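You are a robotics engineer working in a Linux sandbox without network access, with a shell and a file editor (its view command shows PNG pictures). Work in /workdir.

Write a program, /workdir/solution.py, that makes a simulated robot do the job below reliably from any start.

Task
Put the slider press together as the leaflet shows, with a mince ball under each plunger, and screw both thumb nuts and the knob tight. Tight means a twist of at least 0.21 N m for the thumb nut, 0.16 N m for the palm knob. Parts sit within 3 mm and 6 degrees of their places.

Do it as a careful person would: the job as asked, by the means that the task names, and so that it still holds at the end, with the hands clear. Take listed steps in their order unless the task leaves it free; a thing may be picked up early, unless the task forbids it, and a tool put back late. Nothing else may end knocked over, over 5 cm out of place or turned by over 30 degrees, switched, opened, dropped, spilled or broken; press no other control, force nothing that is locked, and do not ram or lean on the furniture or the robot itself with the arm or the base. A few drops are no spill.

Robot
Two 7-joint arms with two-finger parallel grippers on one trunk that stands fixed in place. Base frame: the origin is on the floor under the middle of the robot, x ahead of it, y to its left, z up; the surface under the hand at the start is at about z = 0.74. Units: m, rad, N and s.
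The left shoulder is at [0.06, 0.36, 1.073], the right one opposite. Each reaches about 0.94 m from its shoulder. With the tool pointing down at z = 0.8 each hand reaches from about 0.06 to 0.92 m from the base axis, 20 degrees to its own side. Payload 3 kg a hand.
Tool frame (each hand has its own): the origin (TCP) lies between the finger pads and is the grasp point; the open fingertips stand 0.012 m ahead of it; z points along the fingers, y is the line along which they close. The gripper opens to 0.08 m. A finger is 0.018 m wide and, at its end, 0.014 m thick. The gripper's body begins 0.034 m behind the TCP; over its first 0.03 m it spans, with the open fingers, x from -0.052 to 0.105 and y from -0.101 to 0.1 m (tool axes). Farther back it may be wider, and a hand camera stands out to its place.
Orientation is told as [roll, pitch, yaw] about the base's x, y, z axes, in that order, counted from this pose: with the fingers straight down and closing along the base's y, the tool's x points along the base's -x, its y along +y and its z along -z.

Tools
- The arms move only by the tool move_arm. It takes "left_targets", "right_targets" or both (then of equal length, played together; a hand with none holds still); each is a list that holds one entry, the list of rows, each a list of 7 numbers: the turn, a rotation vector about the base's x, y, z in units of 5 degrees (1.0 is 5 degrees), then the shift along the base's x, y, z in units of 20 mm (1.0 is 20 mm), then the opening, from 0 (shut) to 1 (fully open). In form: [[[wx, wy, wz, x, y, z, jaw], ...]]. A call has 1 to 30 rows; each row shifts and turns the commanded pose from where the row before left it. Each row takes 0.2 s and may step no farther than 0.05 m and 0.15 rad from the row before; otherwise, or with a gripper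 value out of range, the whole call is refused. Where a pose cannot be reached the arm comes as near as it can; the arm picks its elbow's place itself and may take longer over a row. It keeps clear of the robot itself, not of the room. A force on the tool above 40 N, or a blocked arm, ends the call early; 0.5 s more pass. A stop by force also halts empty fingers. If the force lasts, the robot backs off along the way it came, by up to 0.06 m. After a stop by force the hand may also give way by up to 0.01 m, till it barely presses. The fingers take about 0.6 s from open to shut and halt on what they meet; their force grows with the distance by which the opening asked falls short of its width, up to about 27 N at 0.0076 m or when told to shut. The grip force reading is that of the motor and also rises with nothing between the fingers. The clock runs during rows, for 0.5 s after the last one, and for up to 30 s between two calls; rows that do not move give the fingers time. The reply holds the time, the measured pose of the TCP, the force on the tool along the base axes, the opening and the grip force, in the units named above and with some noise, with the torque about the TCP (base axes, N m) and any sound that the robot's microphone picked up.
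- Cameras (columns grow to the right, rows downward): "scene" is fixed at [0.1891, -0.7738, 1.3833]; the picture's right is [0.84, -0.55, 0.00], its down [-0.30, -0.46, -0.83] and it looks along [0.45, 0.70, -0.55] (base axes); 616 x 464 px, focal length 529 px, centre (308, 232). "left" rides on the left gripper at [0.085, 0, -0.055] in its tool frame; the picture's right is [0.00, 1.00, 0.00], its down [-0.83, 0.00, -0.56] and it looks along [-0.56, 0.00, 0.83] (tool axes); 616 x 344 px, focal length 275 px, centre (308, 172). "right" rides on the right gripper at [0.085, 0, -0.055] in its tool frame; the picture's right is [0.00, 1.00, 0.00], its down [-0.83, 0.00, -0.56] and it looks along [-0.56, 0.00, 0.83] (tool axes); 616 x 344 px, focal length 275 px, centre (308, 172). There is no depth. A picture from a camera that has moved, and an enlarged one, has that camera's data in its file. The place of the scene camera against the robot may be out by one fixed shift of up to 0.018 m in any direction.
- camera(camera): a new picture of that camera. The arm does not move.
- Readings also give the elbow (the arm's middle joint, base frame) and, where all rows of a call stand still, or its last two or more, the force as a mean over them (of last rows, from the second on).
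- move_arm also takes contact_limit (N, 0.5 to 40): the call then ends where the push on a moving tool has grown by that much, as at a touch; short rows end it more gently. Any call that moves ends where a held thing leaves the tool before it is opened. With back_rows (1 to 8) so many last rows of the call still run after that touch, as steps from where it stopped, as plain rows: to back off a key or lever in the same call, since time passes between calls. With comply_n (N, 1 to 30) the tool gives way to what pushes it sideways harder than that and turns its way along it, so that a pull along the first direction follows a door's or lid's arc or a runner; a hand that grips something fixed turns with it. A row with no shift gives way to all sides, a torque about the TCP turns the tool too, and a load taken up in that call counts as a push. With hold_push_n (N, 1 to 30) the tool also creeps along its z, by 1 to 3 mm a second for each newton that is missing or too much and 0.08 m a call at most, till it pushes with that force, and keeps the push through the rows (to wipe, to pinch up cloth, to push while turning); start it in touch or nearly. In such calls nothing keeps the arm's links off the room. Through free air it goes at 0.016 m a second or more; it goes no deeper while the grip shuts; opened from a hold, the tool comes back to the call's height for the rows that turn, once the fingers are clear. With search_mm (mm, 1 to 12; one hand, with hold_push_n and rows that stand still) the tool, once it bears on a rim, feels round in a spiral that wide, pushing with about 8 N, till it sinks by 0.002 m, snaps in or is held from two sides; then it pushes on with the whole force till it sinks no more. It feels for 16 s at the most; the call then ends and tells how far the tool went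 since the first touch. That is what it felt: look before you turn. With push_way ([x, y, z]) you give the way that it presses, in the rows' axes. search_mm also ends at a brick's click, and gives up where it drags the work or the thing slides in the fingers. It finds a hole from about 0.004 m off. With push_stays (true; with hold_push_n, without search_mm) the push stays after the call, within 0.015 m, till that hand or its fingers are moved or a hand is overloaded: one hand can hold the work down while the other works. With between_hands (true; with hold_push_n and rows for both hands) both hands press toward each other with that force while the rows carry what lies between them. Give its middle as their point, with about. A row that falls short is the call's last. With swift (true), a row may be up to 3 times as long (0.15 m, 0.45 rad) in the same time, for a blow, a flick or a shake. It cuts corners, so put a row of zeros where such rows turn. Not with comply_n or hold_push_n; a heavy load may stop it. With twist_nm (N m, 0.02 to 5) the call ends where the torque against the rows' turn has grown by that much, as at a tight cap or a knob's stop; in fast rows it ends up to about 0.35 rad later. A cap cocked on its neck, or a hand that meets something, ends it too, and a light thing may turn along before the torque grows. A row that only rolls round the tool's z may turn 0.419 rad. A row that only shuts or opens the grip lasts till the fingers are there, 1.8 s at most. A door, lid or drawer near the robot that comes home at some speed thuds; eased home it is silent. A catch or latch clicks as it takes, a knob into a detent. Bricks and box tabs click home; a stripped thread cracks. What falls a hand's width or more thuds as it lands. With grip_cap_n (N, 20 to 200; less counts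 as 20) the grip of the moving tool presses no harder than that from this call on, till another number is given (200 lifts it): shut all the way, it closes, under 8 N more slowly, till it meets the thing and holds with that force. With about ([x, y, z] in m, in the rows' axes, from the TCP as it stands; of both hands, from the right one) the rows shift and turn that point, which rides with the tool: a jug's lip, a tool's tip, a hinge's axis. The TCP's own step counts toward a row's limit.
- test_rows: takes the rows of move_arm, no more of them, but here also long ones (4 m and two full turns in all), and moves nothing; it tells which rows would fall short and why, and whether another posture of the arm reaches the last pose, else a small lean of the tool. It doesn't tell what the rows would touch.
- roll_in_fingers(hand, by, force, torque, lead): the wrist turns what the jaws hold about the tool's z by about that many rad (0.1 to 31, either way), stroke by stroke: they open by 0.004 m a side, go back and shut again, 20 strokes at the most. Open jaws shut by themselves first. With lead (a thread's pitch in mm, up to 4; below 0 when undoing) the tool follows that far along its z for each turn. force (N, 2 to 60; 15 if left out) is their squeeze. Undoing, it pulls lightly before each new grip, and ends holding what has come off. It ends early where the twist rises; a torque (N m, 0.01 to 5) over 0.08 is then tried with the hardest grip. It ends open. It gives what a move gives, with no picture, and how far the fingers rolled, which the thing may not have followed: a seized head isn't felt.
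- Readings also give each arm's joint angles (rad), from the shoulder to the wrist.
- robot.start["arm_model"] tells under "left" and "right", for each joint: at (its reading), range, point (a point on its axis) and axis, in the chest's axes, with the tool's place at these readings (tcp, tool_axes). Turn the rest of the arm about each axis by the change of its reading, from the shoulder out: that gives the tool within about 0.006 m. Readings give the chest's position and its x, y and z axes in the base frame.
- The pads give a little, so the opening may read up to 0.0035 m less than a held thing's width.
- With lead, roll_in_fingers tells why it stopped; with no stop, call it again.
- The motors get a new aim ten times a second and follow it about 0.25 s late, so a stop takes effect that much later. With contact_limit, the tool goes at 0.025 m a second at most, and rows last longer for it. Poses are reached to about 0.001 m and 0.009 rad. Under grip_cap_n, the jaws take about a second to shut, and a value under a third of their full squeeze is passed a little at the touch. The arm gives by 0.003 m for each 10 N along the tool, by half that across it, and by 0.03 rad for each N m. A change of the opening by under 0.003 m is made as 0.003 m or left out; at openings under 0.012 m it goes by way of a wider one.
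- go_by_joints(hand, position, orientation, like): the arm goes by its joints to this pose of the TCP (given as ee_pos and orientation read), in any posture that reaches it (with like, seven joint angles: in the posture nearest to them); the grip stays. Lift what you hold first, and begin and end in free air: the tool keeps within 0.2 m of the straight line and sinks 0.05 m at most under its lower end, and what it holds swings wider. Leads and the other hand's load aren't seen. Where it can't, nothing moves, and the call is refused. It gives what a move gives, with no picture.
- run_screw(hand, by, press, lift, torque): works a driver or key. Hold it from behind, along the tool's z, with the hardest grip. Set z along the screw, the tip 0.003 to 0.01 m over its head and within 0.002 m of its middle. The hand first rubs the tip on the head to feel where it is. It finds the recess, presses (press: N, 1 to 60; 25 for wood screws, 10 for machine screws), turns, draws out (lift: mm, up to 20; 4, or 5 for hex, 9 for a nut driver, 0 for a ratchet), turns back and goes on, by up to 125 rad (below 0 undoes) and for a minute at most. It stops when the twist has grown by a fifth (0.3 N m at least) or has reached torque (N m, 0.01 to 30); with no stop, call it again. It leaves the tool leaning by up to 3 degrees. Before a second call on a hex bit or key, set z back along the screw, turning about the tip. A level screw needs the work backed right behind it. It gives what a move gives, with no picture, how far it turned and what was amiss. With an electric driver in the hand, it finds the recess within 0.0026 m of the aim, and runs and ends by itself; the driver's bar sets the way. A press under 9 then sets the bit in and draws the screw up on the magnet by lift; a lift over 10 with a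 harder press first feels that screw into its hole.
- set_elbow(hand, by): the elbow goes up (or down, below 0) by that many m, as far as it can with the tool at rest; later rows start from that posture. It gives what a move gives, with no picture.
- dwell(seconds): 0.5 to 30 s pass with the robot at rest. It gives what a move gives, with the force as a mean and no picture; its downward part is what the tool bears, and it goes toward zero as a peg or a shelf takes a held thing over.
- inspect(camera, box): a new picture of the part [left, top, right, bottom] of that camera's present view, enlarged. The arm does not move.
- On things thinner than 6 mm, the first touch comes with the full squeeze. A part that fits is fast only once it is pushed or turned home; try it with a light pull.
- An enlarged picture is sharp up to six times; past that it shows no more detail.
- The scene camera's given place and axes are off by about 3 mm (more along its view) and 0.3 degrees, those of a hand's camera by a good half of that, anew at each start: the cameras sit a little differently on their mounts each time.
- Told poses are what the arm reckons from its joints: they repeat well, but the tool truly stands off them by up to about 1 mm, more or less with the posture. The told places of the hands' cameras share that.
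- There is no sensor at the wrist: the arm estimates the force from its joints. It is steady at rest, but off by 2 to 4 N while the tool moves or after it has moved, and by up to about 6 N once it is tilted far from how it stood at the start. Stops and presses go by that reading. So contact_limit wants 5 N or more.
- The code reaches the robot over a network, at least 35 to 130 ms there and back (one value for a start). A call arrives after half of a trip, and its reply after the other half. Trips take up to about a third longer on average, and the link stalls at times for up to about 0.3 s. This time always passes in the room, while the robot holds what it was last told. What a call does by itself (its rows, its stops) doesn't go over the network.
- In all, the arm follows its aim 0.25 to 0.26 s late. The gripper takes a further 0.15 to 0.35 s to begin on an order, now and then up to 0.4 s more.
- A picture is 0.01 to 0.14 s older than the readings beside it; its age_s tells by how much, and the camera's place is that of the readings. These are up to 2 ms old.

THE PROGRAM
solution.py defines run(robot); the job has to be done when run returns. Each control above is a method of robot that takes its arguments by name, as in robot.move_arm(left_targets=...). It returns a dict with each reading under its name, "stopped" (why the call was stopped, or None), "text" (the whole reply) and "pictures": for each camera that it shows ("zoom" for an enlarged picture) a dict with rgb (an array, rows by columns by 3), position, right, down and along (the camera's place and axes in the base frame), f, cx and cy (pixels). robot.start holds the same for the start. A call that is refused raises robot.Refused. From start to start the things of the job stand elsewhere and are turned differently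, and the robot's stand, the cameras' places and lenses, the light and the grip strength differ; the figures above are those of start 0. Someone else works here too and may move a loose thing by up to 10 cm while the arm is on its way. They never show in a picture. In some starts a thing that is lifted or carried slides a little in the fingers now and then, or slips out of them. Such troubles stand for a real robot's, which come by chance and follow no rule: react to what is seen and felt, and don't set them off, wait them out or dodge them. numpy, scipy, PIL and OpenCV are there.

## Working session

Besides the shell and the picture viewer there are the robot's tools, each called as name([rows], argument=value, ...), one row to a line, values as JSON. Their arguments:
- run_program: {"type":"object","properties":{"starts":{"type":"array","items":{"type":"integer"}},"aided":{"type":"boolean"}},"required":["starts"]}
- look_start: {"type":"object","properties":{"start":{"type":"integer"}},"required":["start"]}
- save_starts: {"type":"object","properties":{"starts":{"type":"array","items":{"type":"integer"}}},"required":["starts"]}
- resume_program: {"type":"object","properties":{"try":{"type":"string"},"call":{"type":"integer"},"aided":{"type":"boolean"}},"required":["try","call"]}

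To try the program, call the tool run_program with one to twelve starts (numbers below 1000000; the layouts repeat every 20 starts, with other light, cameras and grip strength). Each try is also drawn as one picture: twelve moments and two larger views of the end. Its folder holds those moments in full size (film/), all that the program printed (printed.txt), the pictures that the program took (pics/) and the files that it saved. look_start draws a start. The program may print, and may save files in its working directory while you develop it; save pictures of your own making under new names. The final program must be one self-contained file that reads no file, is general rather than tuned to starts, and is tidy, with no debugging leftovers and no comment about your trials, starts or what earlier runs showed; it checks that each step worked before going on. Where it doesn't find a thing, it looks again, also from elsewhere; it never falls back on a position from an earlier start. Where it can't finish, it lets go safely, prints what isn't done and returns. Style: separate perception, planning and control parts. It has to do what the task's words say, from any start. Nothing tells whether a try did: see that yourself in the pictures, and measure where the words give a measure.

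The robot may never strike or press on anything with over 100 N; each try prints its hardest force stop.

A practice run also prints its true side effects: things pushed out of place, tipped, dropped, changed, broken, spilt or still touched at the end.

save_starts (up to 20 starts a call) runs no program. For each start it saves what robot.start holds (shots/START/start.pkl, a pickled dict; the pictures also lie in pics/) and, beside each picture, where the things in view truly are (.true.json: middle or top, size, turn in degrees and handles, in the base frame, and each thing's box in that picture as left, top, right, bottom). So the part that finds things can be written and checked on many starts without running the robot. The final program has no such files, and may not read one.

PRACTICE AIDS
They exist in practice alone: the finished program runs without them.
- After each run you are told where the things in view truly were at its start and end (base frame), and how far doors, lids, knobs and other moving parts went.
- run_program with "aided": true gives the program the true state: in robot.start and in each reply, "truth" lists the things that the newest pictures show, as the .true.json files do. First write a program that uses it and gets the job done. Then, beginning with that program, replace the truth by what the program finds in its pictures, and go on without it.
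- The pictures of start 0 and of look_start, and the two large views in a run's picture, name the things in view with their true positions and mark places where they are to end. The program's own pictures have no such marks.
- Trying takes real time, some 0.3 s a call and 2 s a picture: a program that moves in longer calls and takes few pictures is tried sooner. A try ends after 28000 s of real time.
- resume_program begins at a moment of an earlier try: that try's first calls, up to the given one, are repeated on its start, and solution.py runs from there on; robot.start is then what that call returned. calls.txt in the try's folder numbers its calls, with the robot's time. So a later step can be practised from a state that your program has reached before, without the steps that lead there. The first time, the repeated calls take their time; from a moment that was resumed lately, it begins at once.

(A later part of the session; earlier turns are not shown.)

```bash
cd /workdir && cat src/80_handling.py
```

```text
# ======================================================================================
# Control: taking a part, putting it down and fitting it
# ======================================================================================

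BALL_GRIP_FORCE = 5.0


class Handler:
    """Handles parts with one hand at a time, and keeps the scene up to date with that."""

    def __init__(self, arms, scene):
        self.arms, self.scene = arms, scene

    def planner(self):
        return Planner(self.scene, [arm.reach for arm in self.arms])

    def send_to_rest(self, arm):
        if distance(arm.tool, arm.reach.rest) > 0.02:
            corners = route(arm.reach, Obstacles(self.scene), arm.tool, arm.reach.rest, arm.gap, arm.load)
            arm.swing_elbow_for(corners, where=corners[0])
            arm.move(*corners)

    def travel(self, arm, goal, then=(), opening=None):
        """Sends the other hand to rest, and this one over everything to the goal."""
        for other in self.arms:
            if other is not arm:
                self.send_to_rest(other)
        gap = max(arm.gap, opening or 0)
        arm.travel(route(arm.reach, Obstacles(self.scene), arm.tool, goal, gap, arm.load), then, opening)

    def look_from(self, arm, spots, *clouds, then=(), opening=None, margin=0.012):
        """Close pictures of the clouds from the tool's poses, lifted as far as they need be."""
        obstacles, gap = Obstacles(self.scene), opening or arm.gap

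        def is_clear(tool):
            room = arm.load and obstacles.load_clearance(arm.load.carried(tool))
            return min(obstacles.hand_clearance(arm.reach, tool, gap), 1 if room is None else room) > 0.008

        spots = [spot for spot in spots if arm.reach.slack(spot) > 0] or spots[:1]
        rise = next((rise for rise in np.arange(0, 0.16, 0.01)
                     if len(spots) == 1 or all(is_clear(spot.raised(rise)) for spot in spots)), 0.16)
        self.travel(arm, spots[0].raised(rise), then, opening)
        views = []
        for spot in spots:
            if views:
                arm.move(spot.raised(rise), step=0.025)
            views += [arm.close_up(points, margin) for points in clouds]
        return [view.behind(arm.load.carried(view.tool)) if arm.load else view for view in views]

    def study(self, guess):
        """Looks from three sides at a part whose pose is in doubt; the scene gets what is really there."""
        scene = self.scene
        scene.loose = scene.without(guess).loose + [guess]
        arm, (spots, _) = max(((arm, viewpoints(scene, arm.reach, arm.mount, guess)) for arm in self.arms),
                              key=lambda option: option[1][1])
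        if spots and distance(arm.tool, spots[-1]) < distance(arm.tool, spots[0]):
            spots.reverse()
        views, size = [], np.ptp(guess.kind.body.cloud, axis=0).max() / 2 + 0.02
        try:
            for spot in spots:
                self.travel(arm, spot, opening=FULL_OPENING)
                views.append(arm.close_up(guess.middle + size * np.vstack([np.eye(3), -np.eye(3)])))
        finally:
            scene.loose = scene.without(guess).loose
        if thing := identify(views, scene, guess):
            scene.loose.append(thing)
        return thing

    def refit(self, thing, views, grasp, reach, spins=1):
        """Measures a thing anew; returns the grasp moved along with it."""
        around = self.scene.neighbours(thing)
        lift = (0.2 if thing.kind is BALL else 1.2) * MM
        fit = fit_part([view.among(around) for view in views], thing, reach, lift, spins)
        if fit.support < (0.25 if thing.kind is BALL else 0.4):
            self.scene.loose = self.scene.without(thing).loose
            raise Mishap(f"the {thing.kind.name} is not where it was")
        motion, thing.pose = motion_between(thing.kind, thing.pose, fit.pose), fit.pose
        return motion @ grasp

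    def arm_for(self, way):
        return self.arms[HANDS.index(way.reach.hand)]

    def take(self, way):
        """Closes the fingers on the thing."""
        arm, thing, kind = self.arm_for(way), way.thing, way.thing.kind
        thing.pose = way.pose
        top = max(thing.cloud()[:, 2].max(), way.grasp.p[2])
        hover = way.grasp.at_height(top + 0.05)
        spots = either_side(hover, 0.03) if kind is SPRING else [hover]
        views = self.look_from(arm, spots, thing.cloud(), then=[way.grasp], opening=way.opening, margin=0.015)
        grasp = self.refit(thing, views, way.grasp, 8 * MM, spins=12)
        arm.move(grasp.at_height(arm.tool.p[2]), grasp.at_height(top + 0.02), step=0.02)
        if arm.feel_down(grasp.p[2]) > 3 * MM:
            arm.reach.failed.append(grasp)
            raise Mishap(f"the hand met something beside the {kind.name}")
        grasp = self.refit(thing, views + [arm.close_up(thing.cloud())], grasp, 4 * MM)
        if distance(arm.tool, grasp, 0.02) > 1.3 * MM:
            arm.line_up(grasp, drop=0, tries=1)
        self.scene.loose = self.scene.without(thing).loose
        self.grip(arm, thing, way.width)

    def grip(self, arm, thing, width):
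        kind = thing.kind
        if kind is BALL:
            arm.pinch(width - 1 * MM, BALL_GRIP_FORCE)
        else:
            arm.set_fingers(0.0)
        if not -4.5 * MM < arm.gap - width < 3 * MM or arm.reading("grasp_force") < 3:
            raise Mishap(f"the fingers did not close on the {kind.name}")
        view = arm.close_up(thing.cloud())
        grip = view.tool.inverse() @ thing.pose
        grip = grip.shifted([0, -grip.apply(kind.height / 2 * UP)[1], 0]) if kind is BALL else fit_held(
            view, kind, grip, may_have_slid=False).pose
        arm.load = Load(kind, grip, arm.gap, fit_held(view, kind, grip, may_have_slid=False))

    def lift(self, arm, by=0.02):
        """Lifts the part; one that is stuck fast is given up, lest the press come along."""
        if not arm.run([arm.tool.raised(by)], 0.005, contact_limit=12):
            kind, arm.load = arm.load.kind, None
            raise Mishap(f"the {kind.name} did not come up with the hand")

    def watch_load(self, arm):
        """Checks that the part is still in the fingers, and follows it where it has slid."""
        load = arm.load
        for _ in range(3):
            if not arm.holds_load():
                raise Mishap(f"the {load.kind.name} slipped out of the fingers")
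            if not load.follow(arm.close_up(load.carried(arm.tool).cloud(), margin=0.01)):
                return

    def let_go(self, arm):
        """Opens the fingers and lifts them off the part; returns the part as it was left."""
        load, arm.load = arm.load, None
        thing = load.carried(arm.tool)
        arm.set_fingers(opening_to_leave(load.gap))
        arm.move(arm.tool.at_height(max(thing.cloud()[:, 2].max(), arm.tool.p[2]) + 0.035), step=0.015)
        return thing

    def put_down(self, arm, wanted=None):
        """Leaves the part on the table, on the wanted spot if it can."""
        load = arm.load
        plan = self.planner().putting_down(arm.reach, load, arm.tool, wanted)
        if not plan:
            raise Mishap(f"there is no room to put the {load.kind.name} down")
        spot, stance = plan
        pose = stance @ load.grip
        self.travel(arm, stance.raised(0.025), then=[stance])
        self.watch_load(arm)
        arm.move(load.tool_for(pose.raised(0.015)), step=0.01)
        if arm.feel_down(load.tool_for(pose).p[2] - (0 if load.kind is BALL else 1 * MM), step=0.003) > 6 * MM:
            arm.reach.failed.append(stance)
            raise Mishap(f"something is in the way of the {load.kind.name}")
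        thing = self.let_go(arm)
        if pose.tilt < 1 * DEG and lean_of(stance) < 20 * DEG:
            self.scene.loose.append(thing)
            self.refit(thing, [arm.close_up(thing.cloud(), margin=0.015)], stance, 8 * MM, spins=12)
        elif not self.study(spot.holding(load.kind)):
            raise Mishap(f"the {load.kind.name} did not stay where it was put")

    def park(self, way, spot):
        self.take(way)
        self.lift(self.arm_for(way))
        self.put_down(self.arm_for(way), spot)

    def locate(self, arm, place, tool, then=()):
        """Measures from close by what the part has to be lined up with; returns the pictures."""
        scene, wide = self.scene, place.mouth < 0.1
        body, extent = landmark(place, scene.base)
        spots = [tool.raised(0.04), tool] if wide else either_side(tool, 0.035)
        own = {BALL: RING, PLUNGER: RING, KNOB: BAR}.get(place.kind)
        around = [thing for thing in scene.fitted()
                  if thing.kind is not own or np.linalg.norm((thing.pose.p - place.pose(scene.base).p)[:2]) > 0.02]
        views = self.look_from(arm, spots, extent, then=then, margin=0.008)
        fit = fit_landmark([view.among(around) for view in views], body, scene.base)
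        if fit.support < 0.35:
            raise Mishap(f"the place for the {place.kind.name} is not where it was")
        scene.base = fit.pose
        return views

    def locate_posts(self, arm):
        """Measures the base by the tops of both posts."""
        scene = self.scene
        across = scene.base.yaw + np.pi / 2
        middle = Pose(scene.base.apply((BASE.height + 0.075) * UP), tool_axes(wrap(across, np.pi)))
        tops = [scene.base.apply(box_corners(np.array([[x - 0.02, -0.02, 0.125], [x + 0.02, 0.02, BASE.height]])))
                for x in (-POST_X, POST_X)]
        views = self.look_from(arm, either_side(middle, 0.05), *tops, margin=0.004)
        fit = fit_landmark([view.among(scene.fitted()) for view in views], POSTS, scene.base)
        if fit.support < 0.35:
            raise Mishap("the posts are not where they were")
        scene.base = fit.pose

    def centre_bar(self, arm, place):
        """Shifts the end of the bar, which lies loosely, till the post stands in the middle of its hole."""
        scene, opening = self.scene, opening_to_take(BAR.width)
        for _ in range(3):
            tools = [scene.base @ Pose([place.x, 0, BAR_FOOT + BAR.hold], tool_axes(yaw)) for yaw in (0, np.pi)]
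            tools = [tool for tool in tools if arm.reach.slack(tool) > 0 and not arm.reach.has_failed_near(tool)]
            if not tools:
                return
            tool = scene.base.inverse() @ min(tools, key=lambda tool: abs(arm.reach.twist(tool)))
            arm.want_opening(opening)
            views = self.locate(arm, place, (scene.base @ tool).raised(0.06), then=[scene.base @ tool])
            along, across = hole_offset(views, scene.base, place)
            if max(abs(along), abs(across)) < 1.2 * MM:
                return
            tool = scene.base @ tool
            arm.move(tool.at_height(arm.tool.p[2]), step=0.02)
            arm.line_up(tool.shifted(along * scene.base.R[:, 0]).raised(0.004))
            if arm.feel_down(tool.p[2]) > 3 * MM:
                raise Mishap("the hand met something beside the press bar")
            arm.set_fingers(0.0)
            if abs(along) > 1 * MM:
                arm.line_up(tool, drop=0, tries=2)
            arm.set_fingers(opening)

    def insert(self, arm, place):
        """Brings the part to its place and lowers it till it is home."""
        scene, load, kind = self.scene, arm.load, place.kind
        stance, _ = self.planner().stance(arm.reach, load, place.pose(scene.base, place.release_height(load.grip)))
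        if stance is None:
            raise Mishap(f"there is no room to fit the {kind.name}")
        spin = (scene.base.inverse() @ stance @ load.grip).yaw

        def tool_at(height, nudge=(0, 0)):
            return load.tool_for(place.pose(scene.base, height, spin).shifted([*nudge, 0]))

        for attempt, nudge in enumerate(np.array([(0, 0), (0, 0), (1, 0), (-1, 0), (0, 1), (0, -1)]) * 1.2 * MM):
            if kind is BAR:
                self.travel(arm, tool_at(place.mouth + 0.017), then=[stance])
            elif attempt < 2:
                self.locate(arm, place, tool_at(place.mouth + 0.022), then=[stance])
            self.watch_load(arm)
            arm.line_up(tool_at(place.mouth + 0.003, nudge))
            if kind is BAR and arm.feel_down(tool_at(place.stop + 0.018).p[2]) < 2.5 * MM:
                arm.line_up(tool_at(place.stop + 0.002), arm_length=POST_X)
            short = self.lower(arm, place)
            if short < 2.5 * MM:
                return
            self.lift(arm, tool_at(place.mouth + 0.017).p[2] - arm.tool.p[2])
            if kind is BUSH and attempt and 11 * MM < short < 15 * MM:
                break
        raise Mishap(f"the {kind.name} does not go into its place")

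    def lower(self, arm, place):
        """Lowers the part into its place; returns how far it stays short of it."""
        load = arm.load
        end = load.tool_for(place.pose(self.scene.base, place.release_height(load.grip),
                                       (self.scene.base.inverse() @ arm.tool @ load.grip).yaw)).p[2]
        short = arm.feel_down(end) if arm.tool.p[2] > end else 0
        if place.kind in TWISTED_IN and short > 2.5 * MM and arm.holds_load() and lean_of(arm.tool) < 8 * DEG:
            short = arm.twist_down(end, load.carried(arm.tool).middle)
        return short

    def screw_tight(self, arm, place):
        """Turns the nut or knob that stands on its thread till it is tight, and lets go of it."""
        kind, load, arm.load = place.kind, arm.load, None
        pitch, twist = THREADS[kind]
        foot = load.carried(arm.tool).pose.p[2]
        centred = Pose(place.pose(self.scene.base).p, tool_axes(tool_yaw(arm.tool))).at_height(foot + kind.hold)
        if distance(arm.tool, centred, 0.02) > 1.2 * MM:
            arm.set_fingers(opening_to_leave(kind.width))
            arm.line_up(centred, drop=0)
        why = None
        for _ in range(4):
            why = why or arm.roll(31, twist, pitch)
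        if "torque asked for" not in str(why):
            raise Mishap(f"the {kind.name} did not come tight")
        arm.move(arm.tool.at_height(foot + kind.height + 0.035), step=0.015)

    def seated(self, arm, place, spin):
        """Whether a picture shows the part in its place."""
        scene, kind = self.scene, place.kind
        thing = Thing(kind, place.pose(scene.base, spin=spin))
        view = arm.close_up(thing.cloud(), margin=0.008).among(scene.neighbours(thing))
        if kind is BALL:
            return shows_mince(view, thing.pose.apply(kind.height * UP))
        fit = fit_part([view], thing, 5 * MM, spins=12, tilt=3 * DEG)
        return fit.support > 0.35 and place.holds(scene.base, Thing(kind, fit.pose))

    def fit(self, way, place):
        arm, kind = self.arm_for(way), place.kind
        begun = kind in THREADS and place.has_on_its_axis(self.scene.base, way.thing)
        if kind is BAR:
            self.locate_posts(arm)
        elif kind is BUSH:
            self.centre_bar(arm, place)
        self.take(way)
        if not begun:
            self.lift(arm)
            self.insert(arm, place)
        elif self.lower(arm, place) > 2.5 * MM:
            raise Mishap(f"the {kind.name} does not go onto its thread")
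        spin = (self.scene.base.inverse() @ arm.tool @ arm.load.grip).yaw
        if kind in THREADS:
            self.screw_tight(arm, place)
        else:
            self.let_go(arm)
        if not self.seated(arm, place, spin):
            raise Mishap(f"the {kind.name} does not sit in its place")
        self.scene.done.append(place)
```

```bash
cd /workdir && cat src/70_control.py src/90_job.py; cat dev/e13.py; cat dev/build.sh
```

```text
# ======================================================================================
# Control: one arm, its fingers and its camera
# ======================================================================================

class Mishap(Exception):
    """A step went otherwise than planned; the job takes stock and goes on."""


class Link:
    """The robot, with its newest readings."""
    MOST_ROWS = 30

    def __init__(self, robot):
        self.robot, self.readings = robot, robot.start

    def call(self, name, **arguments):
        try:
            reply = getattr(self.robot, name)(**arguments)
        except self.robot.Refused as refusal:
            raise Mishap(f"{name} was refused: {refusal}") from refusal
        if any(f"{hand}_ee_pos" in reply for hand in HANDS):
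            self.readings = {**self.readings, **reply}
        return reply

    def play(self, rows_by_hand, **options):
        """Runs equally long lists of rows; returns why they were stopped, or None."""
        for first in range(0, max(map(len, rows_by_hand.values())), self.MOST_ROWS):
            targets = {f"{hand}_targets": [rows[first:first + self.MOST_ROWS]] for hand, rows in rows_by_hand.items()}
            stopped = self.call("move_arm", **targets, **options).get("stopped")
            if stopped:
                return stopped
        return None


class Arm:
    """Poses of the tool are those that its camera tells, since parts are measured by that camera.

    The joints' reckoning differs from that by an offset that changes slowly with the posture.
    """

    def __init__(self, link, hand):
        start = link.robot.start
        self.link, self.hand, self.reach = link, hand, Reach(hand)
        self.linkage = Linkage(start["arm_model"][hand], Pose(start["chest position"], np.transpose(start["chest axes"])))
        self.jaw, self.load = 1.0, None
        self.offset, self.correction, self.calibrated = Pose(), Pose(), False
        self.aim = self.reckoned
        picture = start["pictures"][hand]
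        self.mount = self.reckoned.inverse() @ camera_pose(picture)
        if np.linalg.norm(self.mount.p - CAMERA_PLACE) < 5 * MM:
            self.mount.p = CAMERA_PLACE
        self.focal, self.size = picture["f"], np.array(picture["rgb"].shape[1::-1])

    def reading(self, name):
        return self.link.readings[f"{self.hand}_{name}"]

    @property
    def reckoned(self):
        axes = Rotation.from_euler("xyz", self.reading("orientation")).as_matrix()
        return Pose(self.reading("ee_pos"), axes @ TOOL_DOWN)

    @property
    def tool(self):
        return self.reckoned @ self.offset

    @property
    def gap(self):
        return self.reading("finger_gap")

    def holds_load(self):
        return abs(self.gap - self.load.gap) < 5 * MM and self.reading("grasp_force") > 1.5

    def poses_through(self, corners, step, pauses=False):
        """The commanded pose, and those that lead on from it through the tool's poses."""
        poses = [self.aim]
        for corner in corners:
            corner = corner @ self.offset.inverse()
            if len(poses) == 1 or distance(poses[-1], corner) > 0.1 * MM:
                pause = poses[-1:] if pauses and len(poses) > 1 else []
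                poses += pause + between(self.reach, poses[-1], corner, step)
        return poses

    def rows_through(self, corners, step):
        """move_arm's rows through the tool's poses, and where they end."""
        poses = self.poses_through(corners, step, pauses=True)
        rows = [[*(rotvec_of(b.R @ a.R.T) / (5 * DEG)).tolist(), *((b.p - a.p) / 0.02).tolist(), self.jaw]
                for a, b in zip(poses, poses[1:])]
        return rows, poses[-1]

    def arrived(self, end, stopped):
        """Notes the commanded pose after a call; tells whether the arm got there."""
        there = not stopped and distance(self.reckoned, end) < 6 * MM
        self.aim = end if there else self.reckoned
        return there

    def run(self, corners, step, **options):
        rows, end = self.rows_through(corners, step)
        return self.arrived(end, self.link.play({self.hand: rows}, **options))

    def move(self, *corners, step=0.036):
        if not self.run(corners, step):
            raise Mishap(f"the {self.hand} arm did not get where it was sent")

    def feel_down(self, z, step=0.005):
        """Lowers the tool slowly to this height or till it touches; returns how far above it is."""
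        self.run([(self.aim @ self.offset).raised(z - self.tool.p[2])], step, contact_limit=6)
        return self.tool.p[2] - z

    def line_up(self, pose, drop=0.002, arm_length=0.0, tries=4):
        """Comes onto the upright line through the pose more exactly than one move does.

        Each try makes up for half of the last one's miss, and goes a little lower to keep the
        joints moving. A miss in yaw counts as the way of a point arm_length out.
        """
        self.move(pose.raised((tries + 2) * drop), pose.raised(tries * drop), step=0.015)
        for _ in range(tries):
            aside, turned = (pose.p - self.tool.p)[:2], wrap(tool_yaw(pose) - tool_yaw(self.tool))
            if np.hypot(np.linalg.norm(aside), arm_length * turned) < 0.5 * MM:
                break
            step = np.array([*aside / 2, -drop, 0, 0, turned / 2 * (arm_length > 0)])
            self.move((self.aim @ self.offset).twisted(step), step=0.015)

    def twist_down(self, z, axis_point):
        """Turns the tool to and fro under a light push that gives way sideways, till it is down at
        this height or sinks no more; returns how far above it is.
        """
        rows = [[0, 0, 1.5 * way, 0, 0, 0, self.jaw] for way in [1] * 3 + [-1] * 6 + [1] * 3]
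        for _ in range(4):
            before = self.tool
            self.link.play({self.hand: rows}, hold_push_n=4, comply_n=1, push_way=[0, 0, -1],
                           about=[*(axis_point - before.p)[:2].tolist(), 0])
            self.aim = self.reckoned
            if self.tool.p[2] < z + 1 * MM or self.tool.p[2] > before.p[2] - 0.3 * MM:
                break
        return self.tool.p[2] - z

    def swing_elbow_for(self, corners, where=None):
        """Swings the elbow beforehand, here or in that pose, if it would stray on the way through the corners."""
        angles = np.array(self.reading("joint angles"))
        if self.linkage.room_along(angles, self.poses_through(corners, 0.04)) < 0:
            if where:
                self.move(where)
            angles, aim = np.array(self.reading("joint angles")), self.aim
            orientation = Rotation.from_matrix(aim.R @ TOOL_DOWN).as_euler("xyz")
            for posture in self.linkage.swing_for(angles, self.poses_through(corners, 0.04)):
                self.link.call("go_by_joints", hand=self.hand, position=aim.p.tolist(),
                               orientation=orientation.tolist(), like=posture.tolist())
                self.aim = self.reckoned

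    def travel(self, corners, then=(), opening=None):
        """Follows a route, if that and the poses that are to come after it are in reach."""
        self.swing_elbow_for([*corners, *then], where=corners[0])
        rows, _ = self.rows_through([*corners, *then], 0.15)
        if "every row is in reach" not in self.link.call("test_rows", **{f"{self.hand}_targets": [rows]})["text"]:
            self.reach.failed.append(corners[-1])
            raise Mishap(f"the {self.hand} arm cannot follow its way")
        if opening:
            self.want_opening(opening)
        self.move(*corners)

    def want_opening(self, opening):
        """The fingers go to this opening during the next move."""
        self.jaw = min(opening / FULL_OPENING, 1.0)

    def set_fingers(self, opening, rows=1, most_force=200):
        self.want_opening(opening)
        self.arrived(self.aim, self.link.play({self.hand: [[0.0] * 6 + [self.jaw]] * rows}, grip_cap_n=most_force))

    def pinch(self, width, force):
        """Closes on something soft, a little further each time, till it is held with about this force."""
        opening = width
        while opening > width - 6 * MM:
            self.set_fingers(opening, rows=4, most_force=20)
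            lack = force - self.reading("grasp_force")
            if lack < 1.5:
                return
            self.set_fingers(opening + 4 * MM, most_force=20)
            opening -= min(0.3 * lack, 1.2) * MM

    def roll(self, by, torque, lead):
        """Screws in what lies between the fingers; returns why it stopped, or None."""
        reply = self.link.call("roll_in_fingers", hand=self.hand, by=by, force=15, torque=torque, lead=lead)
        self.aim = self.reckoned
        self.want_opening(self.gap)
        return reply.get("stopped")

    def _view(self, picture):
        view = View(picture, self.hand, self.mount, self.gap, self.correction)
        self.offset = self.reckoned.inverse() @ view.tool
        return view

    def glance(self):
        return self._view(self.link.call("camera", camera=self.hand)["pictures"][self.hand])

    def close_up(self, points, margin=0.006):
        """An enlarged picture that takes in the points."""
        local = (self.tool @ self.mount).local(points)
        depths = np.maximum(local[:, 2:], 0.02)
        pixels = np.clip(self.size / 2 + self.focal * local[:, :2] / depths, 0, self.size)
        extent = np.ptp(pixels, axis=0) + 2 * self.focal * margin / depths.mean()
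        box = self.size * np.clip(np.max(extent / self.size), 1 / 6, 1)
        corner = np.clip((pixels.min(0) + pixels.max(0) - box) / 2, 0, self.size - box)
        if box[0] > 0.9 * self.size[0]:
            return self.glance()
        reply = self.link.call("inspect", camera=self.hand, box=[int(v) for v in (*corner, *(corner + box))])
        return self._view(reply["pictures"]["zoom"])


def move_both(arms, poses):
    """Moves both arms at once, each straight to its pose."""
    for arm, pose in zip(arms, poses):
        arm.swing_elbow_for([pose])
    ways = [arm.rows_through([pose], 0.04) for arm, pose in zip(arms, poses)]
    count = max(len(rows) for rows, _ in ways)
    stopped = arms[0].link.play({arm.hand: rows + [[0.0] * 6 + [arm.jaw]] * (count - len(rows))
                                 for arm, (rows, _) in zip(arms, ways)})
    for arm, (_, end) in zip(arms, ways):
        arm.arrived(end, stopped)
    if stopped:
        raise Mishap(f"the arms were stopped: {stopped}")


# ======================================================================================
# The job
# ======================================================================================

class Job:
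    MOST_MOVES, MOST_MISHAPS_IN_A_ROW = 120, 9

    def __init__(self, robot):
        link = Link(robot)
        self.arms = [Arm(link, hand) for hand in HANDS]
        self.steps, self.done = leaflet_steps(), []
        self.handler, self.surveys = None, 0

    def steps_left(self):
        return [left for step in self.steps if (left := [place for place in step if place not in self.done])]

    def free_hands(self):
        """Puts down what a hand still holds, and takes both hands up out of the way."""
        for arm in self.arms:
            if arm.load and arm.holds_load():
                self.handler.lift(arm)
                self.handler.put_down(arm)
            arm.load = None
            if arm.reading("grasp_force") > 1.5:
                arm.set_fingers(opening_to_leave(arm.gap))
            if self.handler:
                self.handler.send_to_rest(arm)

    def take_stock(self):
        """Looks the table over, and looks closely at each part that has turned up somewhere new."""
        self.free_hands()
        for arm in self.arms:
            arm.want_opening(FULL_OPENING)
        self.surveys += 1
        scene, guesses = survey(self.arms, self.handler and self.handler.scene, self.done, self.surveys - 1)
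        self.handler = Handler(self.arms, scene)
        places = self.steps_left()[0]
        for guess in guesses + [Thing(place.kind, place.pose(scene.base)) for place in places]:
            is_new = all(np.linalg.norm(guess.middle - thing.middle) > 0.025 for thing in scene.loose)
            if guess in scene.loose or is_new and scene.missing(guess.kind):
                self.handler.study(guess)
        for thing, place in product(scene.loose, places):
            if place.kind not in THREADS and place.holds(scene.base, thing):
                scene.loose.remove(thing)
                self.done.append(place)

    def advance(self):
        """Fits the next part, or moves one so that the work can go on."""
        handler, steps = self.handler, self.steps_left()
        planner, kind = handler.planner(), steps[0][0].kind
        if not any(thing.kind is kind for thing in handler.scene.loose):
            raise Mishap(f"no {kind.name} was found")
        if fitting := planner.begun_fitting(steps[0]):
            handler.fit(*fitting)
        elif move := planner.next_clearing() or planner.next_rescue(steps):
            handler.park(*move)
        elif fitting := planner.next_fitting(steps[0]):
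            handler.fit(*fitting)
        elif move := planner.next_detour(steps[0]):
            handler.park(*move)
        else:
            raise Mishap(f"no hand can bring a {kind.name} to its place")

    def work(self):
        mishaps, in_doubt = 0, True
        for _ in range(self.MOST_MOVES):
            if not self.steps_left() or mishaps >= self.MOST_MISHAPS_IN_A_ROW:
                return
            filled = len(self.done)
            try:
                (self.take_stock if in_doubt else self.advance)()
                in_doubt = False
            except Mishap as mishap:
                print(f"Looking again: {mishap}.")
                mishaps, in_doubt = mishaps + 1, True
            if len(self.done) > filled:
                mishaps = 0


def run(robot):
    job = Job(robot)
    job.work()
    try:
        job.free_hands()
    except Mishap as mishap:
        print(f"The hands are not at rest: {mishap}.")
    missing = [f"{len(step)} x {step[0].kind.name}" for step in job.steps_left()]
    print("Not fitted: " + ", ".join(missing) if missing else "The press is put together.")
import numpy as np
def run(robot):
    sc=robot.camera(camera='scene')['pictures']['scene']
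    P=np.array(robot.start[H+'_ee_pos'])-[0,0,.008]-sc['position']; z=P@sc['along']; u,v=sc['cx']+sc['f']*(P@sc['right'])/z, sc['cy']+sc['f']*(P@sc['down'])/z
    def nut():
        for cam,box in (('scene',[int(u-14),int(v-12),int(u+14),int(v+9)]),(H,[285,150,331,176])):
            r=robot.inspect(camera=cam,box=box); t=[t for t in r.get('truth',[]) if NAME in t['name']]
            if t: return [(x['yaw'],x['centre'][2]) for x in t],[x['yaw'] for x in r['truth'] if 'base' in x['name']]
    def show(tag,r):
        print(tag,'yaw %.0f z %.1f gap %.1f gf %.0f'%(np.degrees(r[H+'_orientation'][2]),r[H+'_ee_pos'][2]*1e3-740,r[H+'_finger_gap']*1e3,r[H+'_grasp_force']),nut(),(r['stopped'] or '')[:60],*[l for l in r['text'].split('\n') if l.startswith(('heard','fingers','strokes'))])
    def step(deg,jaw,rate=2,**k):
        n=max(1,int(abs(deg)//rate)); show('step %d %s'%(deg,k),robot.move_arm(**{H+'_targets':[[[0,0,deg/5/n,0,0,0,jaw]]*n]},**k))
    def roll(t,by=3): show('roll %.2f'%t,robot.roll_in_fingers(hand=H,by=by,force=15,torque=t,lead=1.25))
    def loosen(): step(0,0); step(60,0,4); step(0,OPEN); step(-60,OPEN,8)
    print(nut())
    for t in TORQUES: loosen(); roll(t)
    loosen(); step(0,0)
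    for t in (.08,.16,.24,.32,.4): step(20,0,4); step(-40,0,1.5,twist_nm=t)
    step(-30,0); step(-30,0); step(0,OPEN)
#!/bin/bash
cd /workdir; cat src/*.py dev/trace.py "$@" > solution.py; python3 -c "import ast;ast.parse(open('solution.py').read())" && wc -l solution.py
```

```bash
cd /workdir && sed -n 31,60p runs/028_start7/printed.txt | cut -c1-250; ls runs; grep -n "roll_in" runs/026_start6/calls.txt | cut -c1-200 | head -20
```

```text
step 0 {} yaw -156 z 156.3 gap 30.4 gf 23 ([(-172.0, 0.748), (-23.0, 0.887)], [-98.0]) 
step 20 {} yaw -136 z 156.3 gap 30.4 gf 23 ([(-172.0, 0.748), (-3.0, 0.888)], [-98.0]) 
step -40 {'twist_nm': 0.08} yaw -137 z 156.3 gap 30.4 gf 23 ([(-172.0, 0.748), (-4.0, 0.888)], [-98.0]) stopped in row 3 (left hand): the torque grew by the amount 
step 20 {} yaw -117 z 156.4 gap 30.4 gf 23 ([(-172.0, 0.748), (16.0, 0.888)], [-98.0]) 
step -40 {'twist_nm': 0.16} yaw -157 z 156.3 gap 30.4 gf 23 ([(-172.0, 0.748), (-24.0, 0.887)], [-98.0]) 
step 20 {} yaw -137 z 156.3 gap 30.4 gf 23 ([(-172.0, 0.748), (-4.0, 0.888)], [-98.0]) 
step -40 {'twist_nm': 0.24} yaw -177 z 156.2 gap 30.4 gf 23 ([(-172.0, 0.748), (-42.0, 0.887)], [-98.0]) 
step 20 {} yaw -158 z 156.2 gap 30.4 gf 23 ([(-172.0, 0.748), (-22.0, 0.887)], [-98.0]) 
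step -40 {'twist_nm': 0.32} yaw -179 z 156.2 gap 30.4 gf 23 ([(-172.0, 0.748), (-43.0, 0.887)], [-98.0]) stopped in row 15 (left hand): the torque grew by the amount
step 20 {} yaw -158 z 156.2 gap 30.4 gf 23 ([(-172.0, 0.748), (-23.0, 0.887)], [-98.0]) 
step -40 {'twist_nm': 0.4} yaw 164 z 156.1 gap 30.4 gf 23 ([(-172.0, 0.748), (-61.0, 0.887)], [-98.0]) stopped in row 26 (left hand): the torque grew by the amount
step -30 {} yaw 135 z 156.1 gap 31.3 gf 23 ([(-172.0, 0.748), (-73.0, 0.887)], [-98.0]) 
step -30 {} yaw 105 z 156.1 gap 31.3 gf 23 ([(-172.0, 0.748), (-73.0, 0.887)], [-98.0]) 
step 0 {} yaw 105 z 156.2 gap 48.3 gf 0 ([(-172.0, 0.748), (-73.0, 0.887)], [-98.0]) 
002_start2
003_start0
004_start0
005_start0
005_start1
005_start10
005_start11
005_start2
005_start3
005_start4
005_start5
005_start6
005_start7
005_start8
005_start9
006_start0
007_start0
008_start10
009_start0
010_start0
011_start0
011_start1
011_start12
011_start2
012_start0
012_start13
012_start14
012_start15
012_start3
012_start4
013_start0
014_start0
015_start0
016_start0
017_start0
018_start0
019_start15
020_start0
020_start1
020_start2
020_start3
021_start10
021_start11
021_start16
021_start17
021_start18
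021_start19
021_start4
021_start5
021_start6
021_start7
021_start8
021_start9
022_start19
022_start8
023_start17
024_start1
024_start2
024_start3
024_start7
025_start22
025_start24
025_start25
025_start28
025_start33
026_start0
026_start12
026_start13
026_start6
027_start7
028_start7
842:842 1222.6 s roll_in_fingers
843:843 1287.0 s roll_in_fingers
844:844 1313.2 s roll_in_fingers
907:907 1462.0 s roll_in_fingers
908:908 1527.5 s roll_in_fingers
909:909 1564.5 s roll_in_fingers
1105:1105 1925.4 s roll_in_fingers
1106:1106 1993.3 s roll_in_fingers
1107:1107 2020.2 s roll_in_fingers
```

```bash
cd /workdir && cat dev/ev.sh dev/tr.sh; grep -n "MISHAP" runs/026_start12/printed.txt | cut -c1-160; grep -n "MISHAP" runs/026_start13/printed.txt | cut -c1-160;  grep -n "MISHAP" runs/026_start6/printed.txt | cut -c1-160
```

```text
#!/bin/bash
# events of all starts of a run
for d in /workdir/runs/$1_start*; do echo "== $(basename $d)"; grep -E "left the tool|SLID|thud|MISHAP|ASTRAY|TAKE|PUTDOWN|SHORT|passed its limit|Traceback" $d/trace.txt | sed 's/stopped in //; s/  */ /g; s/F \[[^]]*\] Tz[-0-9.]* //' | cut -c1-${3:-150} | awk '/TAKE/{t=$0;next}{if(t!=""){print t;t=""} print}' | head -${2:-14}; done
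#!/bin/bash
# usage: tr.sh RUN from to  : trace lines between call numbers
awk -F'[][ ]' -v a=$2 -v b=$3 '$2>=a && $2<=b' /workdir/runs/$1/trace.txt | sed 's/stopped in //; s/  */ /g' | cut -c1-${4:-170}
```

```bash
cd /workdir && cat dev/trace.py dev/inject.py
```

```text
# ---- dev tracing (not part of the final program) ----
import pickle, traceback, re, time
np.set_printoptions(precision=1, suppress=True, linewidth=200)
_T = dict(n=0, clock=0, views=[], fits=[], truth={}, surveys=[], studies=[])
_log = open('trace.txt', 'w')
def T(*a): print('[%d %.0f]' % (_T['n'], _T['clock']), *a, file=_log, flush=True)
def _mm(v): return np.asarray(v) / MM
def _sh(t): return t.kind.name.split()[-1]
_call = Link.call
def _spy_call(self, name, **k):
    r = _call(self, name, **k); _T['n'] += 1; _T['clock'] = r.get('clock', _T['clock'])
    _T['text'] = ' | '.join(l for l in r['text'].split('\n') if not re.match(r'(left|right)_|chest|clock|stopped', l))[:300]
    if r.get('truth'): _T['truth'] = r['truth']
    if 'left_elbow' in r: _T['ey'] = max(_T.get('ey', 0), r['left_elbow'][1])
    h = k.get('hand') or ('left' if 'left_targets' in k else 'right')
    heard = [l for l in r['text'].split('\n') if l.startswith('heard')]
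    why = re.sub(r'; the commanded pose.*', '', r.get('stopped') or '').replace('the force on the tool changed by as much as was asked', 'TOUCH')
    if name == 'move_arm' and (why or heard or 'contact_limit' in k or (len(k[h + '_targets'][0]) == 1 and not any(k[h + '_targets'][0][0][:6]))) or name in ('roll_in_fingers', 'dwell', 'go_by_joints'):
        T('   ', name[:4], h[0], _mm(r[h + '_ee_pos']) - [0, 0, 740], 'F', np.array(r[h + '_ft_force']), 'Tz%.2f' % r[h + '_ft_torque'][2], 'gap%.1f gf%.0f' % (r[h + '_finger_gap'] / MM, r[h + '_grasp_force']), why, *heard,
          *[l for l in r['text'].split('\n') if l.startswith(('fingers', 'strokes'))])
    if name == 'test_rows' and 'every row is in reach' not in r['text']: T('    TEST', r['text'][:400].replace('\n', ' | '))
    return r
Link.call = _spy_call
_fb = fit_body
def fit_body(views, body, pose, *a, **k):
    f = _fb(views, body, pose, *a, **k); f.dbg = (views, body, pose); return f
def _note(tag, f, name, pose=None):
    if not _T.get('on') or not f.dbg[0]: return
    views, body, start = f.dbg; pose = pose or f.pose; Rt = views[-1].tool.R
    T('    fit#%d' % len(_T['fits']), tag, name, 'sup%.2f n%d' % (f.support, f.count), 'd', _mm((pose.p - start.p) @ Rt), 'rot', rotvec_of(shortest_turn(start.axis, pose.axis) if 'spring' in name else pose.R @ start.R.T) @ Rt / DEG)
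    _T['fits'].append(dict(name=tag + ' ' + name, call=_T['n'], start=(start.p, start.R), end=(pose.p, pose.R), views=[_keep(v) for v in views],
                           pts=[(lambda p: p[v.unhidden(p)])(pose.apply(body.visible_edges(pose.local(v.eye))[0])).astype(np.float32) for v in views]))
def replace(o, _r=replace, **k):
    n = _r(o, **k)
    if hasattr(o, 'dbg'): n.dbg = o.dbg
    return n
_fp, _fh, _fl = fit_part, fit_held, fit_landmark
def fit_part(v, t, *a, **k): f = _fp(v, t, *a, **k); _note('part', f, _sh(t)); return f
def fit_held(v, kind, *a, **k): f = _fh(v, kind, *a, **k); _note('held', f, kind.name.split()[-1], v.tool @ f.pose); return f
def fit_landmark(*a, **k): f = _fl(*a, **k); _note('mark', f, ''); return f
def _pack(v): return dict(jpg=cv2.imencode('.jpg', v.rgb, [cv2.IMWRITE_JPEG_QUALITY, 95])[1], cam=(v.camera.p, v.camera.R), f=v.f, centre=v.centre, tool=(v.tool.p, v.tool.R), hand=v.hand, cov=np.packbits(v.covered), call=_T['n'])
def _keep(v):
    for i, (r, _) in enumerate(_T['views']):
        if r is v.rgb: return i
    _T['views'].append((v.rgb, _pack(v)))
    return len(_T['views']) - 1
def _wrap(cls, name, before=None, after=None):
    old = getattr(cls, name) if cls else globals()[name]
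    def new(*a, **k):
        if before: before(*a, **k)
        r = old(*a, **k)
        if after: after(r, *a, **k)
        return r
    setattr(cls, name, new) if cls else globals().update({name: new})
def _sv(r, arms, room, done, *a, **k):
    _T['on'] = True; s, guesses = r
    miss = {q.name.split()[-1]: n - sum(t.kind is q for t in s.loose + s.fitted()) for q, n in PARTS.items()}
    T('SURVEY base', _mm(s.base.p), '%.1f' % (s.base.yaw / DEG), 'missing', {a: b for a, b in miss.items() if b}, [(_sh(t), _mm(t.middle), round(t.pose.tilt / DEG)) for t in s.loose if t.pose.tilt > .1], 'guesses', [(_sh(t), _mm(t.middle).round().astype(int).tolist()) for t in guesses])
    _T['surveys'].append(dict(views=[_pack(v) for v in _T['sweep']], truth=_T['sweep_truth'], done=[(p.kind.name, p.x) for p in done], loose=[(t.kind.name, t.pose.p, t.pose.R) for t in s.loose], base=(s.base.p, s.base.R)))
_wrap(None, 'survey', lambda *a, **k: _T.update(on=False, sweep_truth=[]), _sv)
_wrap(None, 'sweep', None, lambda r, *a, **k: _T.update(sweep=r))
_wrap(Arm, 'glance', None, lambda r, *a: _T.get('on') or _T['sweep_truth'].extend(_T['truth']))
def _true(name, p):
    c = [t for t in _T['truth'] if t['name'].split()[-1] == name.split()[-1]]
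    if not c: return ''
    t = min(c, key=lambda t: np.linalg.norm(t['centre'] - p)); return 'true-%s tilt%s' % (_mm(t['centre'] - p), t['tilt'])
_wrap(Handler, 'take', lambda h, w: T('TAKE', _sh(w.thing), w.reach.hand, _mm(w.pose.p), 'yaw%.0f lean%.0f tilt%.0f' % (tool_yaw(w.grasp) / DEG, lean_of(w.grasp) / DEG, w.pose.tilt / DEG)))
_wrap(Handler, 'insert', lambda h, arm, p: T('INSERT', _sh(p), p.x))
_wrap(Handler, 'put_down', lambda h, arm, p=None: T('PUTDOWN', _sh(arm.load), p and (_mm(p.xy), p.rest)))
_wrap(Handler, 'seated', None, lambda r, h, arm, p, t: T('    SEATED' if r else '    ASTRAY', _sh(p), _true(p.kind.name, Thing(p.kind, p.pose(h.scene.base)).middle)))
_wrap(Handler, 'study', lambda h, g: T('STUDY', _sh(g), _mm(g.middle)), lambda r, h, g: T('    STUDIED', r and (_mm(r.middle), round(r.pose.tilt / DEG), _true(r.kind.name, r.middle))))
_wrap(None, 'identify', None, lambda r, views, sc, g: _T['studies'].append(dict(kind=g.kind.name, guess=(g.pose.p, g.pose.R), views=[_pack(v) for v in views], out=r and (r.pose.p, r.pose.R), call=_T['n'])))
_wrap(None, 'best_fit', None, lambda r, *a: T('    best sup%.2f n%d tilt%.0f' % (r.support, r.count, r.pose.tilt / DEG)))
_wrap(None, 'hole_offset', None, lambda r, *a: T('    hole', _mm(r)))
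_wrap(Linkage, 'swing_for', None, lambda r, *a: T('    SWING', len(r)))
_wrap(Arm, 'arrived', None, lambda r, a, end, stopped: r or stopped or T('    SHORT', a.hand, _mm(a.reckoned.p - end.p), 'q', np.array(a.reading('joint angles')), _T['text']))
_wrap(Load, 'follow', None, lambda r, l, f: r and T('    SLID', _mm(l.grip.p), 'tilt%.1f' % (180 - l.grip.tilt / DEG)))
_wrap(Arm, 'line_up', lambda *a, **k: _T.update(n0=_T['n']), lambda r, a, pose, **k: T('    lineup', _T['n'] - _T['n0'], _mm(a.tool.p - pose.p), rotvec_of(a.tool.R @ pose.R.T) / DEG, 'yaw%.0f' % (tool_yaw(pose) / DEG)))
_wrap(Arm, 'feel_down', lambda a, *x, **k: _T.update(p0=a.tool.p), lambda r, a, *x, **k: T('    feel short%.1f drift' % (r / MM), _mm(a.tool.p - _T['p0'])))
_wrap(Arm, 'twist_down', None, lambda r, a, *x, **k: T('    twist short%.1f' % (r / MM)))
_init = Mishap.__init__
def _mis(self, *a): T('MISHAP', *a); _init(self, *a)
Mishap.__init__ = _mis
_run = run
def run(robot):
    try: _run(robot)
    except Exception: T(traceback.format_exc()); print('CRASH', traceback.format_exc()[-300:])
    finally:
        T('END elbow', _T.get('ey')); pickle.dump(dict(views=[v for _, v in _T['views']], fits=_T['fits'], surveys=_T['surveys'], studies=_T['studies']), open('fits.pkl', 'wb'))

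# ---- dev: let parts fall on purpose ----
_lift0 = Handler.lift
_inj = dict(rng=None, todo=None)
def _lift(self, arm, by=0.02):
    _lift0(self, arm, by)
    if _inj['rng'] is None:
        _inj['rng'] = np.random.default_rng(int(self.scene.base.p[0] * 1e6)); kinds = [DISC, RING, PLUNGER, BUSH, NUT, KNOB, SPRING, BALL]
        _inj['todo'] = [kinds[i] for i in _inj['rng'].permutation(INJECT)[:4]]
    rng, kind = _inj['rng'], arm.load.kind
    if by != 0.02 or kind not in _inj['todo']: return
    ob = Obstacles(self.scene)
    for _ in range(600):
        xy = arm.tool.p[:2] + rng.uniform(-.15, .15, 2)
        goal = Pose([*xy, TABLE_Z + max(kind.hold, .03) + rng.uniform(.03, .06)], tool_axes(rng.uniform(-2, 2), rng.uniform(.6, 1.05)))
        if arm.reach.slack(goal) > .03 and self.scene.room.is_open(xy, .12) and ob.hand_clearance(arm.reach, goal, .08) > .015 and ob.load_clearance(arm.load.carried(goal)) > .03: break
    else: return
    _inj['todo'].remove(kind); self.travel(arm, goal); arm.set_fingers(.08)
    raise Mishap('INJECTED drop of ' + kind.name)
Handler.lift = _lift
```

```bash
cd /workdir && for s in 12 13; do echo == $s; grep -E "MISHAP|SURVEY|STUDIED" runs/026_start$s/trace.txt | cut -c1-210 | head -48; done
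```

```text
== 12
[41 58] SURVEY base [565.6 -52.6 740. ] -89.7 missing {} [] guesses []
[53 92] MISHAP INJECTED drop of lifter disc
[73 116] SURVEY base [565.3 -56.1 740. ] -89.7 missing {} [] guesses [('disc', [403, 363, 746]), ('disc', [926, -280, 766]), ('disc', [858, -284, 766])]
[82 136]     STUDIED (array([403.4, 362.7, 745.2]), 0, 'true-[ 1.6 -1.7  0.8] tilt0')
[187 265] MISHAP INJECTED drop of mould ring
[208 287] SURVEY base [565.1 -56.8 739.7] -89.6 missing {'ring': 1} [] guesses [('ring', [662, 316, 770]), ('ring', [602, 316, 770]), ('ring', [544, -168, 810])]
[220 310]     STUDIED (array([648.3, 315.7, 769.4]), 90, 'true-[ 1.7 -1.7  0.6] tilt90')
[224 324] MISHAP the mould ring is not where it was
[246 350] SURVEY base [565.3 -56.9 739.7] -89.6 missing {} [('ring', array([648.2, 316.4, 768.7]), 89)] guesses [('ring', [661, 59, 773]), ('ring', [538, -168, 785]), ('ring', [548, 80, 880])]
[255 368]     STUDIED (array([662.2,  56.9, 772.2]), 0, 'true-[-0.2  0.1  0.8] tilt0')
[332 472]     STUDIED (array([649.8, 311. , 771.5]), 0, 'true-[ 1.2 -2.   1.5] tilt0')
[370 528] MISHAP the fingers did not close on the mince ball
[394 558] SURVEY base [565.6 -56.1 739.2] -89.6 missing {} [] guesses [('ball', [685, -115, 760]), ('ball', [378, -138, 760]), ('ball', [378, -10, 760])]
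[403 577]     STUDIED (array([ 682.1, -113.1,  759.9]), 0, 'true-[ 0.9 -2.9  0.1] tilt0')
[445 633] MISHAP the fingers did not close on the mince ball
[473 667] SURVEY base [565.6 -56.5 739.8] -89.6 missing {} [] guesses [('ball', [684, -115, 760]), ('ball', [558, -54, 840]), ('ball', [378, -8, 760])]
[482 685]     STUDIED (array([ 681.9, -112.9,  759.7]), 0, 'true-[ 1.1 -2.1  0.3] tilt0')
[498 713] MISHAP the fingers did not close on the mince ball
[521 742] SURVEY base [565.6 -56.3 739.8] -89.6 missing {} [] guesses [('ball', [685, -114, 760]), ('ball', [560, -62, 840]), ('ball', [378, -138, 760])]
[530 760]     STUDIED (array([ 682.5, -112.7,  759.4]), 0, 'true-[ 1.5 -2.3  0.6] tilt0')
[544 786] MISHAP the fingers did not close on the mince ball
[566 814] SURVEY base [565.6 -56.2 739.8] -89.6 missing {} [] guesses [('ball', [685, -114, 760]), ('ball', [560, -62, 840]), ('ball', [378, -138, 760])]
[575 833]     STUDIED (array([ 682.3, -112.4,  759.7]), 0, 'true-[ 1.7 -2.6  0.3] tilt0')
[656 938] MISHAP the plunger did not come up with the hand
[678 962] SURVEY base [565.5 -56.5 740. ] -89.6 missing {} [] guesses [('plunger', [405, 175, 760])]
[687 980]     STUDIED (array([404.7, 175.1, 760. ]), 0, 'true-[ 1.3 -2.1  1. ] tilt0')
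[701 1009] MISHAP INJECTED drop of plunger
[726 1036] SURVEY base [565.6 -56.6 740. ] -89.6 missing {} [] guesses [('plunger', [392, 185, 760])]
[735 1054]     STUDIED (array([392.2, 184.3, 759.8]), 0, 'true-[ 0.8 -2.3  1.2] tilt0')
[746 1082] MISHAP the left arm did not get where it was sent
[769 1106] SURVEY base [565.7 -56.3 740. ] -89.6 missing {} [] guesses [('plunger', [527, 109, 760]), ('plunger', [518, 112, 785])]
[778 1124]     STUDIED (array([519.9, 104.5, 766.9]), 88, 'true-[ 1.1 -2.5  0.1] tilt88')
[822 1193] MISHAP no hand can bring a plunger to its place
[844 1220] SURVEY base [565.6 -56.8 738.7] -89.7 missing {} [('plunger', array([519.9, 104. , 766.3]), 88)] guesses []
[844 1220] MISHAP no hand can bring a plunger to its place
[863 1242] SURVEY base [565.6 -56.7 738.7] -89.7 missing {} [('plunger', array([520. , 103.9, 765.7]), 88)] guesses []
[863 1242] MISHAP no hand can bring a plunger to its place
[882 1265] SURVEY base [565.8 -56.5 738.7] -89.6 missing {} [('plunger', array([519.8, 104.1, 766. ]), 88)] guesses []
[882 1265] MISHAP no hand can bring a plunger to its place
[904 1294] SURVEY base [565.6 -56.7 738.7] -89.7 missing {} [('plunger', array([519.7, 104. , 766.3]), 88)] guesses []
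[904 1294] MISHAP no hand can bring a plunger to its place
[924 1318] SURVEY base [565.4 -56.6 738.7] -89.7 missing {} [('plunger', array([520. , 104.1, 766.5]), 88)] guesses []
[924 1318] MISHAP no hand can bring a plunger to its place
[943 1341] SURVEY base [565.7 -56.3 738.7] -89.6 missing {} [('plunger', array([519.5, 104.2, 766.2]), 88)] guesses []
[943 1341] MISHAP no hand can bring a plunger to its place
[962 1364] SURVEY base [565.8 -56.7 738.7] -89.7 missing {} [('plunger', array([519.8, 104.1, 766. ]), 88)] guesses []
[962 1364] MISHAP no hand can bring a plunger to its place
[984 1389] SURVEY base [565.4 -56.6 738.7] -89.7 missing {} [('plunger', array([519.8, 104.1, 766.3]), 87)] guesses []
== 13
[41 60] SURVEY base [642.6 -61.1 740. ] 86.2 missing {} [] guesses []
[143 209] MISHAP INJECTED drop of mould ring
[163 232] SURVEY base [644.  -60.7 739.5] 85.2 missing {} [] guesses [('ring', [641, 341, 773]), ('ring', [638, -134, 785]), ('ring', [654, 580, 770])]
[175 255]     STUDIED (array([640.5, 340.9, 771.3]), 0, 'true-[ 1.5 -0.9  1.7] tilt180')
[327 469] MISHAP INJECTED drop of plunger
[347 493] SURVEY base [643.9 -60.2 739.1] 85.2 missing {} [] guesses [('plunger', [476, 295, 760])]
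[356 510]     STUDIED (array([475.4, 295. , 759.9]), 0, 'true-[1.6 0.  1.1] tilt0')
[612 852] MISHAP INJECTED drop of guide bush
[632 877] SURVEY base [643.6 -59.9 739.2] 85.5 missing {} [] guesses [('bush', [481, 69, 750])]
[646 903]     STUDIED (array([477.4,  66.4, 750.6]), 63, 'true-[ 1.6 -0.4  1.4] tilt63')
[688 973]     STUDIED (array([468.5,  70. , 749.9]), 0, 'true-[ 1.5 -0.   0.1] tilt0')
[729 1031] MISHAP INJECTED drop of thumb nut
[749 1058] SURVEY base [643.1 -59.5 738.6] 85.3 missing {} [] guesses [('nut', [485, -50, 748]), ('nut', [678, 108, 756]), ('nut', [878, 96, 756])]
[761 1082]     STUDIED (array([488.1, -51.3, 749.5]), 178, '')
[872 1417]     STUDIED None
[872 1417] MISHAP the thumb nut did not stay where it was put
[901 1454] SURVEY base [643.2 -60.3 738.9] 85.3 missing {} [] guesses [('nut', [462, -71, 748]), ('nut', [418, -276, 756]), ('nut', [670, 108, 756])]
[913 1479]     STUDIED None
[926 1499]     STUDIED None
[936 1514]     STUDIED None
[949 1539]     STUDIED None
[949 1539] MISHAP no thumb nut was found
[978 1578] SURVEY base [643.3 -59.9 738.9] 85.5 missing {} [] guesses [('nut', [461, -71, 748]), ('nut', [674, 106, 756]), ('nut', [424, -276, 756])]
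[990 1600]     STUDIED None
[1000 1622]     STUDIED None
[1013 1643]     STUDIED None
[1022 1655]     STUDIED None
[1022 1655] MISHAP no thumb nut was found
[1045 1684] SURVEY base [643.3 -59.4 738.9] 85.3 missing {} [] guesses [('nut', [461, -71, 748]), ('nut', [678, 108, 756]), ('nut', [876, 98, 756])]
[1057 1707]     STUDIED None
[1067 1728]     STUDIED None
[1076 1741]     STUDIED None
[1089 1761]     STUDIED None
[1089 1761] MISHAP no thumb nut was found
[1117 1794] SURVEY base [643.1 -60.1 738.9] 85.3 missing {} [] guesses [('nut', [461, -71, 748]), ('nut', [416, -276, 756]), ('nut', [672, 108, 756])]
[1129 1818]     STUDIED None
[1138 1833]     STUDIED None
[1148 1850]     STUDIED None
[1162 1873]     STUDIED None
[1162 1873] MISHAP no thumb nut was found
[1190 1909] SURVEY base [643.1 -60.1 738.9] 85.4 missing {} [] guesses [('nut', [461, -71, 748]), ('nut', [676, 106, 756]), ('nut', [424, -278, 756])]
[1202 1933]     STUDIED None
[1214 1956]     STUDIED None
[1227 1978]     STUDIED None
[1236 1989]     STUDIED None
[1236 1989] MISHAP no thumb nut was found
[1261 2021] SURVEY base [643.2 -59.8 738.9] 85.3 missing {} [] guesses [('nut', [462, -71, 748]), ('nut', [678, 108, 756]), ('nut', [878, 96, 756])]
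[1273 2045]     STUDIED None
```

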